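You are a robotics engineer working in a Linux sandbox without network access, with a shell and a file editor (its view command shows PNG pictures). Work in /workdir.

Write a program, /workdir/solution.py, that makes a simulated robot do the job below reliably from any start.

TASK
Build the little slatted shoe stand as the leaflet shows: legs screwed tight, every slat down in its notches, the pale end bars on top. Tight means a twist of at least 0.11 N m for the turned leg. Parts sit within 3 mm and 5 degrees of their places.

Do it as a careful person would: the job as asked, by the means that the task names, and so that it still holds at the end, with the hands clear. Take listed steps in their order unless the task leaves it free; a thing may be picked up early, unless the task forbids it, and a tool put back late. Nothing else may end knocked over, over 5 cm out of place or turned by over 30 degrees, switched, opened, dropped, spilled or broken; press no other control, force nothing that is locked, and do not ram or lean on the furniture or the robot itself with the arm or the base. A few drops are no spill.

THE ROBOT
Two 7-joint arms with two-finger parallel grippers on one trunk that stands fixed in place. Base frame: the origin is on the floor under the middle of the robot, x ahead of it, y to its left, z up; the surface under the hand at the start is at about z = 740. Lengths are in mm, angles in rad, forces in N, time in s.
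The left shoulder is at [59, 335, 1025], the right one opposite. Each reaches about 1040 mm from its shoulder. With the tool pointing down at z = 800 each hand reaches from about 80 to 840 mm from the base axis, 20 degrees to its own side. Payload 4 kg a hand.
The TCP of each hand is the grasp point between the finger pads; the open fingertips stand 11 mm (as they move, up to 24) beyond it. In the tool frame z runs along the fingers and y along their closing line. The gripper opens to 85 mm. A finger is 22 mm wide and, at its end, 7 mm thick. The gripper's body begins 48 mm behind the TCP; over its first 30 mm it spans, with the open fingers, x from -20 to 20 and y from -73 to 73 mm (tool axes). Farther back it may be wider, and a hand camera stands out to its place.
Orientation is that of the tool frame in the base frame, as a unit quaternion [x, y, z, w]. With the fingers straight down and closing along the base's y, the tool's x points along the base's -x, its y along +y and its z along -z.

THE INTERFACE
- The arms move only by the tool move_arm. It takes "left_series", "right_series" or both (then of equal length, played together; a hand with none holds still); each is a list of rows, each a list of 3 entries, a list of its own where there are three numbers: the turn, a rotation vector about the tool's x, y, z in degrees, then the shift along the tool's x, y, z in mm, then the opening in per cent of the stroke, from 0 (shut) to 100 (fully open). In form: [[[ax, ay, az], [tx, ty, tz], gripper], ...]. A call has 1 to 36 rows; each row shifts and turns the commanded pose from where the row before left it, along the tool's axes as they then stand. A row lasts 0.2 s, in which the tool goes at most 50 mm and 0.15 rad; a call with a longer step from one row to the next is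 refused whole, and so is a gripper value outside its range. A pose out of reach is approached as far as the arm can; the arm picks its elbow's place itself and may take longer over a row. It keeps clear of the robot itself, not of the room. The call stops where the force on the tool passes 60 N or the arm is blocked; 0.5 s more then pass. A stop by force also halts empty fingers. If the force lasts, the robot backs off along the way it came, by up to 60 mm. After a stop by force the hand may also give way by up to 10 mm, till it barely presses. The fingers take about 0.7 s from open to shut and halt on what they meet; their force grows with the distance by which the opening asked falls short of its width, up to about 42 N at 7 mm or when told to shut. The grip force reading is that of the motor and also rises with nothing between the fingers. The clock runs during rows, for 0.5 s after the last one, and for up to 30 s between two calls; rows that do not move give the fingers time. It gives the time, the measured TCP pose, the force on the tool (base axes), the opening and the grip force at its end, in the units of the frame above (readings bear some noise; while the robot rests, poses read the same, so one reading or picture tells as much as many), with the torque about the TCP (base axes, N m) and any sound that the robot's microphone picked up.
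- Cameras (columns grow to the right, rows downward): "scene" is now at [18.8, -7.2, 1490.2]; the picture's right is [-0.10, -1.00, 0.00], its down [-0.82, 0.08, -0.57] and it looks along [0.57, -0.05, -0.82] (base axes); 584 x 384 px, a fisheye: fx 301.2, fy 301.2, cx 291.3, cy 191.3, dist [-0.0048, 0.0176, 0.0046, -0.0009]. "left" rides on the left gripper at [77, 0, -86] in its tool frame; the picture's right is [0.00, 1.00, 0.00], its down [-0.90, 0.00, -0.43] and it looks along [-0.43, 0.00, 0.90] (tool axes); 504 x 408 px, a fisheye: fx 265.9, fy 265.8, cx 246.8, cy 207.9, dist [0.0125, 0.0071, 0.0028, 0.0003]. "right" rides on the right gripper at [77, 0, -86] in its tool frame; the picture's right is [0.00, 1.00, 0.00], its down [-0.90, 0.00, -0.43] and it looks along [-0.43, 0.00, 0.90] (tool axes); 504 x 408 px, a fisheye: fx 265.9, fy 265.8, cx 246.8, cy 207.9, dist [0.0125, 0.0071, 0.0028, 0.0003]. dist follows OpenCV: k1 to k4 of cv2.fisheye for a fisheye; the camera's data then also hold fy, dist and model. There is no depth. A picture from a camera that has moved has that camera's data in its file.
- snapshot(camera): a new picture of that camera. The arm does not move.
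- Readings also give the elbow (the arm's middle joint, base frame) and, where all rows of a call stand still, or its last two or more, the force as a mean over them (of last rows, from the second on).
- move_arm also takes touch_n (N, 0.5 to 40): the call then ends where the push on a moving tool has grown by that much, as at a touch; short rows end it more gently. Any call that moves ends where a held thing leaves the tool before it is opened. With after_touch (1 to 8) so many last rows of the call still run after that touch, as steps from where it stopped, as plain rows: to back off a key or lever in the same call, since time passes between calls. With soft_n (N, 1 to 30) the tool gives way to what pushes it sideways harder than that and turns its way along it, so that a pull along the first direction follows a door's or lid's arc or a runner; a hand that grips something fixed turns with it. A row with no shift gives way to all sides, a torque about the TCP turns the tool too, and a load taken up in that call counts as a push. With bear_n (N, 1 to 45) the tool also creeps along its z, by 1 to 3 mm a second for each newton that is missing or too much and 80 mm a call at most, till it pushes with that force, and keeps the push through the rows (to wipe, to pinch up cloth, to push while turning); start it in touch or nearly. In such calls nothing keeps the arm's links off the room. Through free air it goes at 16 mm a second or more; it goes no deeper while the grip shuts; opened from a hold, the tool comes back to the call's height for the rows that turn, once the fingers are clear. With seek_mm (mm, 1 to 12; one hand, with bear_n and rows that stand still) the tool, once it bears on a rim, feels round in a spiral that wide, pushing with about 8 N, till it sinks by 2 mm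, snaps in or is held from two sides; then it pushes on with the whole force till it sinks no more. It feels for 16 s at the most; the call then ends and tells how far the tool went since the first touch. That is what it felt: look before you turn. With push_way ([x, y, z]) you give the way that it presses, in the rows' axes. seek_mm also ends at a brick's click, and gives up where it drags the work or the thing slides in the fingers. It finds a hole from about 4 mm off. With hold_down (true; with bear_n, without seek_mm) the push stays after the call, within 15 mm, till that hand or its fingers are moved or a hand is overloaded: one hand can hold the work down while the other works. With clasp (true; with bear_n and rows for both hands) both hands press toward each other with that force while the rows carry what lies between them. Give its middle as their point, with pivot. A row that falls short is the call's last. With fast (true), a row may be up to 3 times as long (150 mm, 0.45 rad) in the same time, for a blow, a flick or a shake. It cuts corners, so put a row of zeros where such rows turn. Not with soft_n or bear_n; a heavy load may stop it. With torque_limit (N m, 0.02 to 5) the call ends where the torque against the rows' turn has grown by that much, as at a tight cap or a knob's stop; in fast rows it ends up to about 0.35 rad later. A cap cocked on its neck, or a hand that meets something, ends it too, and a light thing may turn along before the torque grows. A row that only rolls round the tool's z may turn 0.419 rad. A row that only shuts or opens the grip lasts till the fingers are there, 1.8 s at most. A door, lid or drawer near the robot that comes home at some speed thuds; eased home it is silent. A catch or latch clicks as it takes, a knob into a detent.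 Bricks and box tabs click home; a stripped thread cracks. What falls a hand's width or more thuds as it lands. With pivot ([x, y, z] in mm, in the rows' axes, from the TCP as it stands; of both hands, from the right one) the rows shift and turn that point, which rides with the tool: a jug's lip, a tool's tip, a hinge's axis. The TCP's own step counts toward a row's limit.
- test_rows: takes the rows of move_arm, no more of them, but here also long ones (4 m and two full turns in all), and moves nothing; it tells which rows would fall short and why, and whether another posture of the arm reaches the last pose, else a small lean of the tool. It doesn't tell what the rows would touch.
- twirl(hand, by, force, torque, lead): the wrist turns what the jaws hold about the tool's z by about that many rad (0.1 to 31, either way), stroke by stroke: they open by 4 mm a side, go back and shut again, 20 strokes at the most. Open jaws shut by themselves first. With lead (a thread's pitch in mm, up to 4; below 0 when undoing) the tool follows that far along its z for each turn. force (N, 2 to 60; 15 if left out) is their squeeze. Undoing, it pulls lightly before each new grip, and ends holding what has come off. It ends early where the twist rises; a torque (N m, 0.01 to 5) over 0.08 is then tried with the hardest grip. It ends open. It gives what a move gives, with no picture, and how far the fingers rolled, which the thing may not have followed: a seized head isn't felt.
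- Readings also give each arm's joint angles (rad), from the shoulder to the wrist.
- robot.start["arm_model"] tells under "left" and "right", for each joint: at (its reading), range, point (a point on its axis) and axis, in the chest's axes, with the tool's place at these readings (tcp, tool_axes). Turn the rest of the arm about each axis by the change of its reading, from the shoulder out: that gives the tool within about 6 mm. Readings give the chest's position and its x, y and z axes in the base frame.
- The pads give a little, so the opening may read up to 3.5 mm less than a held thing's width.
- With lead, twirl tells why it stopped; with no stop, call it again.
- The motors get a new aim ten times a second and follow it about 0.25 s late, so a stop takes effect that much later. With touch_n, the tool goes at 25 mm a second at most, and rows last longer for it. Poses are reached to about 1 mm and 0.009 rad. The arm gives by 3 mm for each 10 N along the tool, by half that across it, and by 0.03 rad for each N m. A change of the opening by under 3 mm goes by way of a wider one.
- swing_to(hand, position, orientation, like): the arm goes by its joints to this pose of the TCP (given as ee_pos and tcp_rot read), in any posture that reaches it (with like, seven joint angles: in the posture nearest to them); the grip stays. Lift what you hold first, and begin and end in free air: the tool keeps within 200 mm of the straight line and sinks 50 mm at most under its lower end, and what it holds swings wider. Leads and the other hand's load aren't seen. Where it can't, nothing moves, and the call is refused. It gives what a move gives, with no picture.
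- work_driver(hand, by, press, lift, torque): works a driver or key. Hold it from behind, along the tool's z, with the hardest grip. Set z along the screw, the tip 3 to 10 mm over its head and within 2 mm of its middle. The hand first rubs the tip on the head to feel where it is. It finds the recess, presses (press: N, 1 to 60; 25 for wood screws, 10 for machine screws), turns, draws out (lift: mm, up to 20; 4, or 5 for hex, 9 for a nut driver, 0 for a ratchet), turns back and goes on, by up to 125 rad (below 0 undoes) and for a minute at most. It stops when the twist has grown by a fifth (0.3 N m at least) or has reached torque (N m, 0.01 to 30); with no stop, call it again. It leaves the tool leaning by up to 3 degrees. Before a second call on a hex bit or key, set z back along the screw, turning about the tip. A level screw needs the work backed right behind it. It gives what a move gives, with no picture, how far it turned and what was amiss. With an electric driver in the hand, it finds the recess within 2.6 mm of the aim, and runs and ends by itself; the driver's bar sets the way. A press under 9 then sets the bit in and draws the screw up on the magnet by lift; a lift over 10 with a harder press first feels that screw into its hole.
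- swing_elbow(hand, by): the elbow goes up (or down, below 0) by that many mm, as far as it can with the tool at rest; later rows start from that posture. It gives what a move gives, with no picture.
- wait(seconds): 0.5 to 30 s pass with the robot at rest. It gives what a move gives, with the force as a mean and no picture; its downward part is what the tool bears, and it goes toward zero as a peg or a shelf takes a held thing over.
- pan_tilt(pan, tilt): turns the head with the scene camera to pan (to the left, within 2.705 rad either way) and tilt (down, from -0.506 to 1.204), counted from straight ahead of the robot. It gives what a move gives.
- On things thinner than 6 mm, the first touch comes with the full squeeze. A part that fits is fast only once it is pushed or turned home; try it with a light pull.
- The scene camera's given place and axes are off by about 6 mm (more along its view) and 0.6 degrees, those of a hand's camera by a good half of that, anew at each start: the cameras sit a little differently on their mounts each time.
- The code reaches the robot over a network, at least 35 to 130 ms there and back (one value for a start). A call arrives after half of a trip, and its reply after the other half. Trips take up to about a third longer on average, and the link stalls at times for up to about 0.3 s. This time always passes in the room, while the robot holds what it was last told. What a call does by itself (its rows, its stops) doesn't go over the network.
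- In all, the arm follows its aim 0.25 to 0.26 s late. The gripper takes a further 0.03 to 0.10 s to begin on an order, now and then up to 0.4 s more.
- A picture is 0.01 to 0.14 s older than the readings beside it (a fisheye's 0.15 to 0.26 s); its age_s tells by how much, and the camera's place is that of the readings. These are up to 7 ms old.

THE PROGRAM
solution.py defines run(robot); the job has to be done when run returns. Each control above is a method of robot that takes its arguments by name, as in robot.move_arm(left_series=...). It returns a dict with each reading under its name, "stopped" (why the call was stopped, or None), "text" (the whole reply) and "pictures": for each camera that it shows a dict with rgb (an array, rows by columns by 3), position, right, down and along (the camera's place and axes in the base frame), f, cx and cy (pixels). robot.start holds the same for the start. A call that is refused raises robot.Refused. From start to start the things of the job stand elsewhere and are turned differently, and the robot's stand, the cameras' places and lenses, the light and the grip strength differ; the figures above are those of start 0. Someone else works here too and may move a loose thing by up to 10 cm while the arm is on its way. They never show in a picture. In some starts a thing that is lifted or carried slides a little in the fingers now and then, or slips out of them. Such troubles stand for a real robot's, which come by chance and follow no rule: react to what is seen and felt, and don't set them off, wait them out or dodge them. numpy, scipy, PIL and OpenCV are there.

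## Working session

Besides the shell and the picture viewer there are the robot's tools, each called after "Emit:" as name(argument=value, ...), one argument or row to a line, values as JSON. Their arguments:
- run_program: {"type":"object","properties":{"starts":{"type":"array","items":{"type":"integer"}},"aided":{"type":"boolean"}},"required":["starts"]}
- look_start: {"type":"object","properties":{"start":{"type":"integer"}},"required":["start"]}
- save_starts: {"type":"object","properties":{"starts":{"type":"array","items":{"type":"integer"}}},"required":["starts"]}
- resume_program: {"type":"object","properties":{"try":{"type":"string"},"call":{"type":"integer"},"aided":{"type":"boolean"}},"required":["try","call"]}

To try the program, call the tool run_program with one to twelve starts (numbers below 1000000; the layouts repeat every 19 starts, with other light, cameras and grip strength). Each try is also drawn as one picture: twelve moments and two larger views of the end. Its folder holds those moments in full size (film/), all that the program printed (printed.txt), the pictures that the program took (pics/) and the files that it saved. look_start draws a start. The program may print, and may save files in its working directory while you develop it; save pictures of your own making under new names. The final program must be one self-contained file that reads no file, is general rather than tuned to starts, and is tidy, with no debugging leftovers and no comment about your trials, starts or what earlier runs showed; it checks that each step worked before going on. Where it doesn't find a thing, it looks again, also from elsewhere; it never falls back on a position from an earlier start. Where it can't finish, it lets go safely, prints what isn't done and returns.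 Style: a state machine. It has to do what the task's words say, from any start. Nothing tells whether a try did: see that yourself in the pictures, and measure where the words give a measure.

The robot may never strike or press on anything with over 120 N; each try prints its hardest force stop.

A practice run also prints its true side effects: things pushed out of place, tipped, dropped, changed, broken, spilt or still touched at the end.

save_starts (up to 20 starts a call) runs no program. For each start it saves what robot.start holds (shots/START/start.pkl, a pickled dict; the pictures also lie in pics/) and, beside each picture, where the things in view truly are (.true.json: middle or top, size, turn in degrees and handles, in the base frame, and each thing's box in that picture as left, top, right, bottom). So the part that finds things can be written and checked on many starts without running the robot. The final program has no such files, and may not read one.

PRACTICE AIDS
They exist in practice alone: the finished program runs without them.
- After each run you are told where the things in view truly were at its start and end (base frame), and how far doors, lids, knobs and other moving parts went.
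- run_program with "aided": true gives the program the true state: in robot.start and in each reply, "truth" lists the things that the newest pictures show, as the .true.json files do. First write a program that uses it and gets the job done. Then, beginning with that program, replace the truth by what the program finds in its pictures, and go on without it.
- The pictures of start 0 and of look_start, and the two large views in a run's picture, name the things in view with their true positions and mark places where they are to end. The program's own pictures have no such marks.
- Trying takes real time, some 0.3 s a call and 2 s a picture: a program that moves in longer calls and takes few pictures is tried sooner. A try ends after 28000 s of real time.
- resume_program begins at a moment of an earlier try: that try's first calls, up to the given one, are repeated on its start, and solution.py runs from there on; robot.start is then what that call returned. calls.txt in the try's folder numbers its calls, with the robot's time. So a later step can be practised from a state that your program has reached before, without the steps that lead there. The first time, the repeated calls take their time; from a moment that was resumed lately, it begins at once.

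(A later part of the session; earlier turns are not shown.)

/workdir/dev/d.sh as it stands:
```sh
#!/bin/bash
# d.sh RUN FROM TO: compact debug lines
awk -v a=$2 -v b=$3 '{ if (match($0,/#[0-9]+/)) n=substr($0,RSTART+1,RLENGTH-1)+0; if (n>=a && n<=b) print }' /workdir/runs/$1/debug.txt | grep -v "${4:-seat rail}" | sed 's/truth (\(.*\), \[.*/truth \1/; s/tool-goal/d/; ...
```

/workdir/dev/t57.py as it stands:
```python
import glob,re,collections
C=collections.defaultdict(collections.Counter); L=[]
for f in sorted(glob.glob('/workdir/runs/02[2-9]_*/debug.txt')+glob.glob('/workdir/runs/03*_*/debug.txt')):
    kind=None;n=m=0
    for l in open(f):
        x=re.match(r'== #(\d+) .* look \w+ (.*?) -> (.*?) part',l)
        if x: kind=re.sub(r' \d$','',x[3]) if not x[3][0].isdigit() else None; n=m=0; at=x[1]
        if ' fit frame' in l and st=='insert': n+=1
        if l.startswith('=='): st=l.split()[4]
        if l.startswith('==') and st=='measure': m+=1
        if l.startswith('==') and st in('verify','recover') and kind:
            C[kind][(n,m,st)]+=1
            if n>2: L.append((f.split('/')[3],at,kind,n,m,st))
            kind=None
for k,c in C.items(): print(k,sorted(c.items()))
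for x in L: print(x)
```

Emit:
run_program(
  starts=[185,196,197,198,199,200,201,202],
  aided=true,
)

```text
start 185: the program ran to its end; ended at 1773 s after 654 calls; force stops 0; side effects: none; picture: runs/029_start185/film.png
truly, at the start (base frame, mm): notched rail middle [567.0, -407.0, 760.0], turned 2.0 degrees; pale end bar middle [571.0, -292.0, 755.0], turned 0.0 degrees; notched rail middle [491.0, -484.0, 760.0], turned 0.0 degrees; pale end bar middle [571.0, -354.0, 755.0], turned 0.0 degrees; slat middle [388.0, 318.0, 756.0], turned -90.0 degrees; slat middle [575.0, 380.0, 756.0], turned -114.0 degrees; slat middle [389.0, 76.0, 756.0], turned -86.0 degrees; slat middle [388.0, 120.0, 756.0], turned -90.0 degrees; slat middle [504.0, 242.0, 756.0], turned -171.0 degrees; slat middle [347.0, -20.0, 756.0], turned -99.0 degrees; slat middle [388.0, -78.0, 756.0], turned -90.0 degrees; slat middle [388.0, -144.0, 756.0], turned -90.0 degrees; slat middle [388.0, -210.0, 756.0], turned -90.0 degrees; slat middle [388.0, -276.0, 756.0], turned -90.0 degrees; slat middle [487.0, -525.0, 756.0], turned 90.0 degrees; turned leg middle [442.0, 387.0, 828.0], turned -91.0 degrees
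truly, at the end (base frame, mm): notched rail middle [626.0, -60.0, 918.0], turned 90.0 degrees; pale end bar middle [566.0, 89.0, 936.0], turned -180.0 degrees; notched rail middle [505.0, -60.0, 918.0], turned -90.0 degrees; pale end bar middle [567.0, -210.0, 936.0], turned 0.0 degrees; slat middle [566.0, 50.0, 931.0], turned -90.0 degrees; slat middle [567.0, -82.0, 931.0], turned -90.0 degrees; slat middle [567.0, 6.0, 931.0], turned -90.0 degrees; slat middle [565.0, -38.0, 931.0], turned -90.0 degrees; slat middle [565.0, 40.0, 789.0], turned 90.0 degrees; slat middle [566.0, -61.0, 789.0], turned -90.0 degrees; slat middle [566.0, -11.0, 789.0], turned -90.0 degrees; slat middle [566.0, -111.0, 789.0], turned -90.0 degrees; slat middle [566.0, -160.0, 789.0], turned -90.0 degrees; slat middle [567.0, -170.0, 931.0], turned -90.0 degrees; slat middle [566.0, -126.0, 931.0], turned 90.0 degrees; turned leg middle [505.0, 89.0, 869.0], turned -118.0 degrees
[   242 s] grasp: the slat slipped out of the left hand
[   314 s] grasp: the slat slipped out of the right hand
[   527 s] insert: the leg has slid too far in the fingers
[  1554 s] insert: the slat slipped out of the left hand
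[  1772 s] the shoe stand is built

start 196: the program ran to its end; ended at 1333 s after 482 calls; force stops 0; side effects: none; picture: runs/029_start196/film.png
truly, at the start (base frame, mm): notched rail middle [491.0, -269.0, 760.0], turned 0.0 degrees; pale end bar middle [571.0, -142.0, 755.0], turned 0.0 degrees; notched rail middle [583.0, -332.0, 760.0], turned -6.0 degrees; pale end bar middle [571.0, -204.0, 755.0], turned 0.0 degrees; slat middle [421.0, 444.0, 756.0], turned -9.0 degrees; slat middle [524.0, 364.0, 756.0], turned -168.0 degrees; slat middle [388.0, 336.0, 756.0], turned -90.0 degrees; slat middle [388.0, 270.0, 756.0], turned -90.0 degrees; slat middle [388.0, 204.0, 756.0], turned -90.0 degrees; slat middle [388.0, 138.0, 756.0], turned -90.0 degrees; slat middle [388.0, 72.0, 756.0], turned -90.0 degrees; slat middle [388.0, 6.0, 756.0], turned -90.0 degrees; slat middle [388.0, -60.0, 756.0], turned -90.0 degrees; slat middle [388.0, -126.0, 756.0], turned -90.0 degrees; slat middle [405.0, -179.0, 756.0], turned -96.0 degrees; turned leg middle [557.0, 511.0, 828.0], turned -107.0 degrees
truly, at the end (base frame, mm): notched rail middle [623.0, 86.0, 918.0], turned 89.0 degrees; pale end bar middle [565.0, 237.0, 936.0], turned 180.0 degrees; notched rail middle [501.0, 87.0, 918.0], turned -91.0 degrees; pale end bar middle [560.0, -62.0, 936.0], turned -1.0 degrees; slat middle [562.0, 65.0, 931.0], turned -91.0 degrees; slat middle [561.0, 109.0, 931.0], turned 89.0 degrees; slat middle [563.0, 153.0, 931.0], turned -91.0 degrees; slat middle [563.0, 197.0, 931.0], turned -91.0 degrees; slat middle [564.0, 187.0, 789.0], turned -91.0 degrees; slat middle [563.0, 137.0, 789.0], turned -91.0 degrees; slat middle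 [562.0, 36.0, 789.0], turned -91.0 degrees; slat middle [561.0, -13.0, 789.0], turned -91.0 degrees; slat middle [563.0, 86.0, 789.0], turned -91.0 degrees; slat middle [560.0, 20.0, 931.0], turned -91.0 degrees; slat middle [561.0, -23.0, 931.0], turned -91.0 degrees; turned leg middle [504.0, 238.0, 869.0], turned -136.0 degrees
[  1333 s] the shoe stand is built

start 197: the program ran to its end; ended at 1493 s after 544 calls; force stops 0; side effects: none; picture: runs/029_start197/film.png
truly, at the start (base frame, mm): notched rail middle [524.0, -453.0, 751.0], turned -172.0 degrees; pale end bar middle [571.0, -142.0, 755.0], turned 0.0 degrees; notched rail middle [491.0, -334.0, 760.0], turned 0.0 degrees; pale end bar middle [571.0, -204.0, 755.0], turned 0.0 degrees; slat middle [583.0, 537.0, 756.0], turned -78.0 degrees; slat middle [344.0, 461.0, 756.0], turned 25.0 degrees; slat middle [354.0, 348.0, 756.0], turned 86.0 degrees; slat middle [388.0, 270.0, 756.0], turned -90.0 degrees; slat middle [388.0, 204.0, 756.0], turned -90.0 degrees; slat middle [388.0, 138.0, 756.0], turned -90.0 degrees; slat middle [388.0, 72.0, 756.0], turned -90.0 degrees; slat middle [388.0, 6.0, 756.0], turned -90.0 degrees; slat middle [388.0, -60.0, 756.0], turned -90.0 degrees; slat middle [388.0, -126.0, 756.0], turned -90.0 degrees; slat middle [388.0, -192.0, 756.0], turned -90.0 degrees; turned leg middle [484.0, 513.0, 828.0], turned -104.0 degrees
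truly, at the end (base frame, mm): notched rail middle [505.0, 81.0, 918.0], turned -88.0 degrees; pale end bar middle [561.0, 231.0, 936.0], turned -178.0 degrees; notched rail middle [626.0, 83.0, 918.0], turned 92.0 degrees; pale end bar middle [569.0, -67.0, 936.0], turned 2.0 degrees; slat middle [566.0, 60.0, 931.0], turned -89.0 degrees; slat middle [562.0, 148.0, 931.0], turned -89.0 degrees; slat middle [564.0, 104.0, 931.0], turned 91.0 degrees; slat middle [562.0, 191.0, 931.0], turned -89.0 degrees; slat middle [562.0, 182.0, 789.0], turned -88.0 degrees; slat middle [564.0, 132.0, 789.0], turned -88.0 degrees; slat middle [566.0, 82.0, 789.0], turned -88.0 degrees; slat middle [567.0, 32.0, 789.0], turned -89.0 degrees; slat middle [567.0, -18.0, 789.0], turned -88.0 degrees; slat middle [569.0, -27.0, 931.0], turned -89.0 degrees; slat middle [568.0, 16.0, 931.0], turned -89.0 degrees; turned leg middle [501.0, 230.0, 869.0], turned -132.0 degrees
[   272 s] grasp: the fingers shut at 0 mm, not at 26 mm
[  1493 s] the shoe stand is built

start 198: the program ran to its end; ended at 1431 s after 529 calls; force stops 0; side effects: none; picture: runs/029_start198/film.png
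truly, at the start (base frame, mm): notched rail middle [730.0, -426.0, 760.0], turned 2.0 degrees; pale end bar middle [671.0, -292.0, 755.0], turned 0.0 degrees; notched rail middle [550.0, -552.0, 758.0], turned 15.0 degrees; pale end bar middle [671.0, -354.0, 755.0], turned 0.0 degrees; slat middle [692.0, 388.0, 756.0], turned -152.0 degrees; slat middle [448.0, 240.0, 756.0], turned 72.0 degrees; slat middle [597.0, 334.0, 756.0], turned 175.0 degrees; slat middle [493.0, 152.0, 756.0], turned 114.0 degrees; slat middle [488.0, 54.0, 756.0], turned -90.0 degrees; slat middle [455.0, -19.0, 756.0], turned 95.0 degrees; slat middle [488.0, -78.0, 756.0], turned -90.0 degrees; slat middle [488.0, -144.0, 756.0], turned -90.0 degrees; slat middle [488.0, -210.0, 756.0], turned -90.0 degrees; slat middle [488.0, -276.0, 756.0], turned -90.0 degrees; slat middle [488.0, -342.0, 756.0], turned -90.0 degrees; turned leg middle [514.0, 316.0, 828.0], turned 179.0 degrees
truly, at the end (base frame, mm): notched rail middle [569.0, -43.0, 918.0], turned -92.0 degrees; pale end bar middle [636.0, 103.0, 936.0], turned 178.0 degrees; notched rail middle [690.0, -48.0, 918.0], turned 88.0 degrees; pale end bar middle [624.0, -195.0, 936.0], turned -2.0 degrees; slat middle [630.0, -67.0, 931.0], turned -92.0 degrees; slat middle [633.0, 21.0, 931.0], turned 88.0 degrees; slat middle [631.0, -23.0, 931.0], turned 88.0 degrees; slat middle [634.0, 65.0, 931.0], turned 88.0 degrees; slat middle [634.0, 53.0, 789.0], turned -92.0 degrees; slat middle [632.0, 4.0, 789.0], turned 88.0 degrees; slat middle [630.0, -46.0, 789.0], turned -92.0 degrees; slat middle [628.0, -96.0, 789.0], turned -92.0 degrees; slat middle [626.0, -146.0, 789.0], turned -92.0 degrees; slat middle [626.0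, -155.0, 931.0], turned -92.0 degrees; slat middle [627.0, -111.0, 931.0], turned -92.0 degrees; turned leg middle [684.0, -198.0, 869.0], turned 119.0 degrees
[   344 s] drawing the frame by [-36.  16.] mm
[  1431 s] the shoe stand is built

start 199: the program ran to its end; ended at 1358 s after 484 calls; force stops 0; side effects: none; picture: runs/029_start199/film.png
truly, at the start (base frame, mm): notched rail middle [441.0, -369.0, 760.0], turned 0.0 degrees; pale end bar middle [521.0, -242.0, 755.0], turned 0.0 degrees; notched rail middle [476.0, -494.0, 759.0], turned 158.0 degrees; pale end bar middle [521.0, -304.0, 755.0], turned 0.0 degrees; slat middle [321.0, 418.0, 756.0], turned -38.0 degrees; slat middle [452.0, 409.0, 756.0], turned -126.0 degrees; slat middle [350.0, 282.0, 756.0], turned 48.0 degrees; slat middle [338.0, 170.0, 756.0], turned -90.0 degrees; slat middle [338.0, 104.0, 756.0], turned -90.0 degrees; slat middle [338.0, 38.0, 756.0], turned -90.0 degrees; slat middle [338.0, -28.0, 756.0], turned -90.0 degrees; slat middle [338.0, -94.0, 756.0], turned -90.0 degrees; slat middle [338.0, -160.0, 756.0], turned -90.0 degrees; slat middle [338.0, -226.0, 756.0], turned -90.0 degrees; slat middle [300.0, -266.0, 756.0], turned -88.0 degrees; turned leg middle [464.0, 243.0, 828.0], turned -175.0 degrees
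truly, at the end (base frame, mm): notched rail middle [578.0, -13.0, 918.0], turned 90.0 degrees; pale end bar middle [518.0, 136.0, 936.0], turned 0.0 degrees; notched rail middle [457.0, -14.0, 918.0], turned -90.0 degrees; pale end bar middle [518.0, -164.0, 936.0], turned 0.0 degrees; slat middle [516.0, 8.0, 931.0], turned -90.0 degrees; slat middle [519.0, -35.0, 931.0], turned -90.0 degrees; slat middle [518.0, 52.0, 931.0], turned 90.0 degrees; slat middle [518.0, 97.0, 931.0], turned -90.0 degrees; slat middle [518.0, 86.0, 789.0], turned -90.0 degrees; slat middle [518.0, 36.0, 789.0], turned -90.0 degrees; slat middle [517.0, -65.0, 789.0], turned -90.0 degrees; slat middle [518.0, -114.0, 789.0], turned -90.0 degrees; slat middle [518.0, -14.0, 789.0], turned -90.0 degrees; slat middle [519.0, -79.0, 931.0], turned -90.0 degrees; slat middle [518.0, -123.0, 931.0], turned -90.0 degrees; turned leg middle [577.0, 136.0, 869.0], turned -174.0 degrees
[  1358 s] the shoe stand is built

start 200: the program ran to its end; ended at 1466 s after 545 calls; force stops 0; side effects: none; picture: runs/029_start200/film.png
truly, at the start (base frame, mm): notched rail middle [591.0, -369.0, 760.0], turned 0.0 degrees; pale end bar middle [655.0, -232.0, 755.0], turned 170.0 degrees; notched rail middle [591.0, -434.0, 760.0], turned 0.0 degrees; pale end bar middle [671.0, -304.0, 755.0], turned 0.0 degrees; slat middle [415.0, 353.0, 756.0], turned 13.0 degrees; slat middle [553.0, 494.0, 747.0], turned -112.0 degrees; slat middle [693.0, 396.0, 756.0], turned 87.0 degrees; slat middle [488.0, 170.0, 756.0], turned -90.0 degrees; slat middle [526.0, 313.0, 756.0], turned -82.0 degrees; slat middle [506.0, 94.0, 756.0], turned -96.0 degrees; slat middle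 [488.0, -28.0, 756.0], turned -90.0 degrees; slat middle [488.0, -94.0, 756.0], turned -90.0 degrees; slat middle [488.0, -160.0, 756.0], turned -90.0 degrees; slat middle [488.0, -226.0, 756.0], turned -90.0 degrees; slat middle [488.0, -292.0, 756.0], turned -90.0 degrees; turned leg middle [521.0, 221.0, 828.0], turned 128.0 degrees
truly, at the end (base frame, mm): notched rail middle [585.0, 0.0, 918.0], turned -90.0 degrees; pale end bar middle [645.0, -150.0, 936.0], turned 180.0 degrees; notched rail middle [706.0, -1.0, 918.0], turned 90.0 degrees; pale end bar middle [646.0, 150.0, 936.0], turned 0.0 degrees; slat middle [645.0, 22.0, 931.0], turned -90.0 degrees; slat middle [646.0, -22.0, 931.0], turned -90.0 degrees; slat middle [646.0, 66.0, 931.0], turned 90.0 degrees; slat middle [646.0, -66.0, 931.0], turned -90.0 degrees; slat middle [645.0, 110.0, 931.0], turned -90.0 degrees; slat middle [646.0, 99.0, 789.0], turned -90.0 degrees; slat middle [645.0, 49.0, 789.0], turned -90.0 degrees; slat middle [645.0, -51.0, 789.0], turned -90.0 degrees; slat middle [645.0, -101.0, 789.0], turned -90.0 degrees; slat middle [645.0, 0.0, 789.0], turned -90.0 degrees; slat middle [645.0, -110.0, 931.0], turned -90.0 degrees; turned leg middle [586.0, 149.0, 869.0], turned 130.0 degrees
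[   347 s] drawing the frame by [-20.  12.] mm
[  1193 s] verify: upper slat 2 doesn't sit in its place
[  1466 s] the shoe stand is built

start 201: the program ran to its end; ended at 1459 s after 528 calls; force stops 0; side effects: none; picture: runs/029_start201/film.png
truly, at the start (base frame, mm): notched rail middle [441.0, -419.0, 760.0], turned 0.0 degrees; pale end bar middle [521.0, -292.0, 755.0], turned 0.0 degrees; notched rail middle [495.0, -564.0, 757.0], turned -164.0 degrees; pale end bar middle [521.0, -354.0, 755.0], turned 0.0 degrees; slat middle [338.0, 318.0, 756.0], turned -90.0 degrees; slat middle [304.0, 408.0, 754.0], turned 112.0 degrees; slat middle [338.0, 186.0, 756.0], turned -90.0 degrees; slat middle [538.0, 208.0, 756.0], turned -6.0 degrees; slat middle [363.0, 88.0, 756.0], turned 175.0 degrees; slat middle [338.0, -12.0, 756.0], turned -90.0 degrees; slat middle [338.0, -78.0, 756.0], turned -90.0 degrees; slat middle [338.0, -144.0, 756.0], turned -90.0 degrees; slat middle [338.0, -210.0, 756.0], turned -90.0 degrees; slat middle [338.0, -276.0, 756.0], turned -90.0 degrees; slat middle [345.0, -352.0, 756.0], turned -103.0 degrees; turned leg middle [630.0, 341.0, 828.0], turned -173.0 degrees
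truly, at the end (base frame, mm): notched rail middle [579.0, -75.0, 918.0], turned 88.0 degrees; pale end bar middle [522.0, 76.0, 936.0], turned -2.0 degrees; notched rail middle [457.0, -71.0, 918.0], turned -92.0 degrees; pale end bar middle [513.0, -223.0, 936.0], turned -2.0 degrees; slat middle [518.0, -52.0, 931.0], turned -92.0 degrees; slat middle [518.0, -95.0, 931.0], turned 88.0 degrees; slat middle [521.0, 36.0, 931.0], turned -92.0 degrees; slat middle [521.0, -7.0, 931.0], turned -92.0 degrees; slat middle [519.0, -23.0, 789.0], turned 88.0 degrees; slat middle [521.0, 27.0, 789.0], turned -92.0 degrees; slat middle [519.0, -73.0, 789.0], turned -92.0 degrees; slat middle [516.0, -124.0, 789.0], turned -92.0 degrees; slat middle [515.0, -173.0, 789.0], turned -92.0 degrees; slat middle [514.0, -183.0, 931.0], turned -92.0 degrees; slat middle [517.0, -140.0, 931.0], turned -92.0 degrees; turned leg middle [573.0, -225.0, 869.0], turned 96.0 degrees
[  1459 s] the shoe stand is built

start 202: the program ran to its end; ended at 1364 s after 485 calls; force stops 0; side effects: none; picture: runs/029_start202/film.png
truly, at the start (base frame, mm): notched rail middle [491.0, -269.0, 760.0], turned 0.0 degrees; pale end bar middle [571.0, -142.0, 755.0], turned 0.0 degrees; notched rail middle [518.0, -407.0, 756.0], turned -174.0 degrees; pale end bar middle [571.0, -204.0, 755.0], turned 0.0 degrees; slat middle [350.0, 510.0, 756.0], turned -100.0 degrees; slat middle [553.0, 327.0, 756.0], turned 66.0 degrees; slat middle [388.0, 336.0, 756.0], turned -90.0 degrees; slat middle [388.0, 270.0, 756.0], turned -90.0 degrees; slat middle [369.0, 188.0, 756.0], turned 84.0 degrees; slat middle [388.0, 138.0, 756.0], turned -90.0 degrees; slat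 middle [388.0, 72.0, 756.0], turned -90.0 degrees; slat middle [374.0, -5.0, 756.0], turned -87.0 degrees; slat middle [388.0, -60.0, 756.0], turned -90.0 degrees; slat middle [372.0, -104.0, 756.0], turned 89.0 degrees; slat middle [349.0, -161.0, 756.0], turned 98.0 degrees; turned leg middle [545.0, 617.0, 819.0], turned -25.0 degrees
truly, at the end (base frame, mm): notched rail middle [506.0, 81.0, 918.0], turned -91.0 degrees; pale end bar middle [570.0, 229.0, 936.0], turned 179.0 degrees; notched rail middle [627.0, 79.0, 918.0], turned 89.0 degrees; pale end bar middle [563.0, -70.0, 936.0], turned -1.0 degrees; slat middle [566.0, 58.0, 931.0], turned 89.0 degrees; slat middle [569.0, 180.0, 789.0], turned 89.0 degrees; slat middle [570.0, 190.0, 931.0], turned -91.0 degrees; slat middle [568.0, 131.0, 789.0], turned -91.0 degrees; slat middle [568.0, 146.0, 931.0], turned 89.0 degrees; slat middle [567.0, 80.0, 789.0], turned -91.0 degrees; slat middle [565.0, 31.0, 789.0], turned -91.0 degrees; slat middle [564.0, -20.0, 789.0], turned -91.0 degrees; slat middle [566.0, 15.0, 931.0], turned -91.0 degrees; slat middle [567.0, 102.0, 931.0], turned 89.0 degrees; slat middle [564.0, -30.0, 931.0], turned 90.0 degrees; turned leg middle [504.0, -68.0, 869.0], turned -84.0 degrees
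[  1364 s] the shoe stand is built
```

View /workdir/runs/029_start185/film.png

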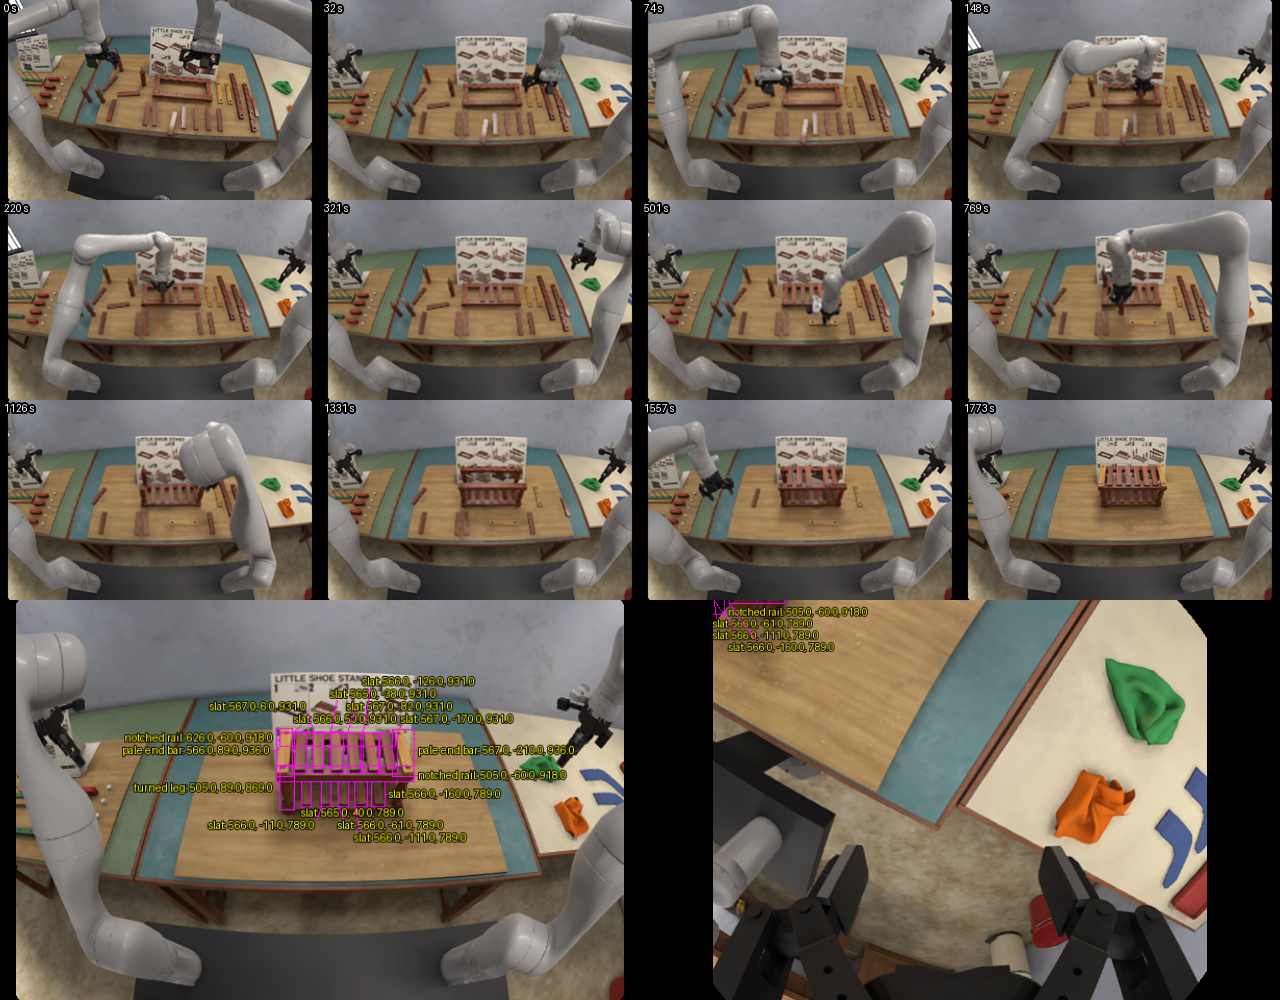

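```bash
cd /workdir/dev; ./d.sh 029_start200 395 440 | grep -B12 -A8 "doesn't sit" | cut -c1-170; python t57.py | grep 029_; for r in ../runs/029*; do tail -1 $r/debug.txt; done
```

```text
 #404 measure 0.93 12 0.3 -19.8 | -0.1 0.3 -0 change -0.02 0.27 0.10 | -0.00 0.05 -0.12 mid [488.65 170.69 786.3 ] truth [488, 170, 786], -90
== #404 t=1172 real=1113 insert 
 #406 as_before 0.62 12 0 -19.8 | -0 0.3 -0 change -0.43 0.50 -0.17 | -0.00 -0.54 0.02 mid [645.95 -66.12 944.7 ] truth [645, -66, 945], -90
 #406 fit frame 0.82 n408 645.5 0 787 | 89.8 0 0 moved 0.32 -0.02 0.00 | -0.00 -0.00 0.08
 #406 fit rail 0.91 n154 585 0.7 918.1 | -90.1 0 -0 moved -0.02 -0.13 0.13 | -0.00 0.06 0.04
 #406 fit rail 1.00 n14 706.8 1 918 | 89.8 0 0 moved -0.03 -0.38 0.05 | 0.00 -0.01 -0.08
 #408 feel True d [-0.34 0.01 5.97] rot [ 0.1 0.05 -0.07] F [-0.4 -0.3 0.1] T [0. 0.04 0.01] z 956 stretch 715 q7 142/140
 #410 feel True d [ 0.73 -1.64 5.43] rot [ 0. -0.06 0.11] F [ 0.6 -1.5 -0.2] T [ 0. 0.03 -0.02] z 951.2 stretch 676 q7 139/145
== #410 t=1190 real=1133 verify 
 #414 fit frame 0.85 n464 645.4 -0.8 787 | 89.8 0 0 moved -0.80 0.15 -0.00 | 0.00 0.00 -0.02
 #414 fit slat 0.93 n64 647 -65.1 930.5 | 179.8 -0 0 moved -1.61 -0.82 -0.55 | 0.05 -0.04 -0.34
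 seat upper slat 2 False -1.83 -1.57 -0.55 | 0.01 -0.04 -0.01
>> #414 verify: upper slat 2 doesn't sit in its place
== #414 t=1193 real=1137 recover 
== #414 t=1193 real=1137 survey 
 #439 fit frame 0.89 n1201 646 -1.1 787 | 89.7 0 0 moved -0.37 -0.57 0.00 | -0.00 -0.00 -0.04
 seat upper slat 2 True -0.98 -1.32 0.69 | -0.29 -0.03 0.09
>> #439 loose: 2 x slat, 0 x leg, 0 x rail, 2 x end bar
== #439 t=1240 real=1170 choose 
== #439 t=1240 real=1170 look left slat -> upper slat 4 part 415.3 353.3 756 | 102.8 0 -0 grasp -12 -0 20 | 180 -0 0 open 48
('029_start185', '185', 'lower slat', 3, 1, 'verify')
('029_start185', '608', 'end bar', 3, 1, 'verify')
end real=1573 cpu=127
end real=1233 cpu=90
end real=1380 cpu=122
end real=1301 cpu=86
end real=1310 cpu=105
end real=1349 cpu=93
end real=1337 cpu=98
end real=1242 cpu=87
```

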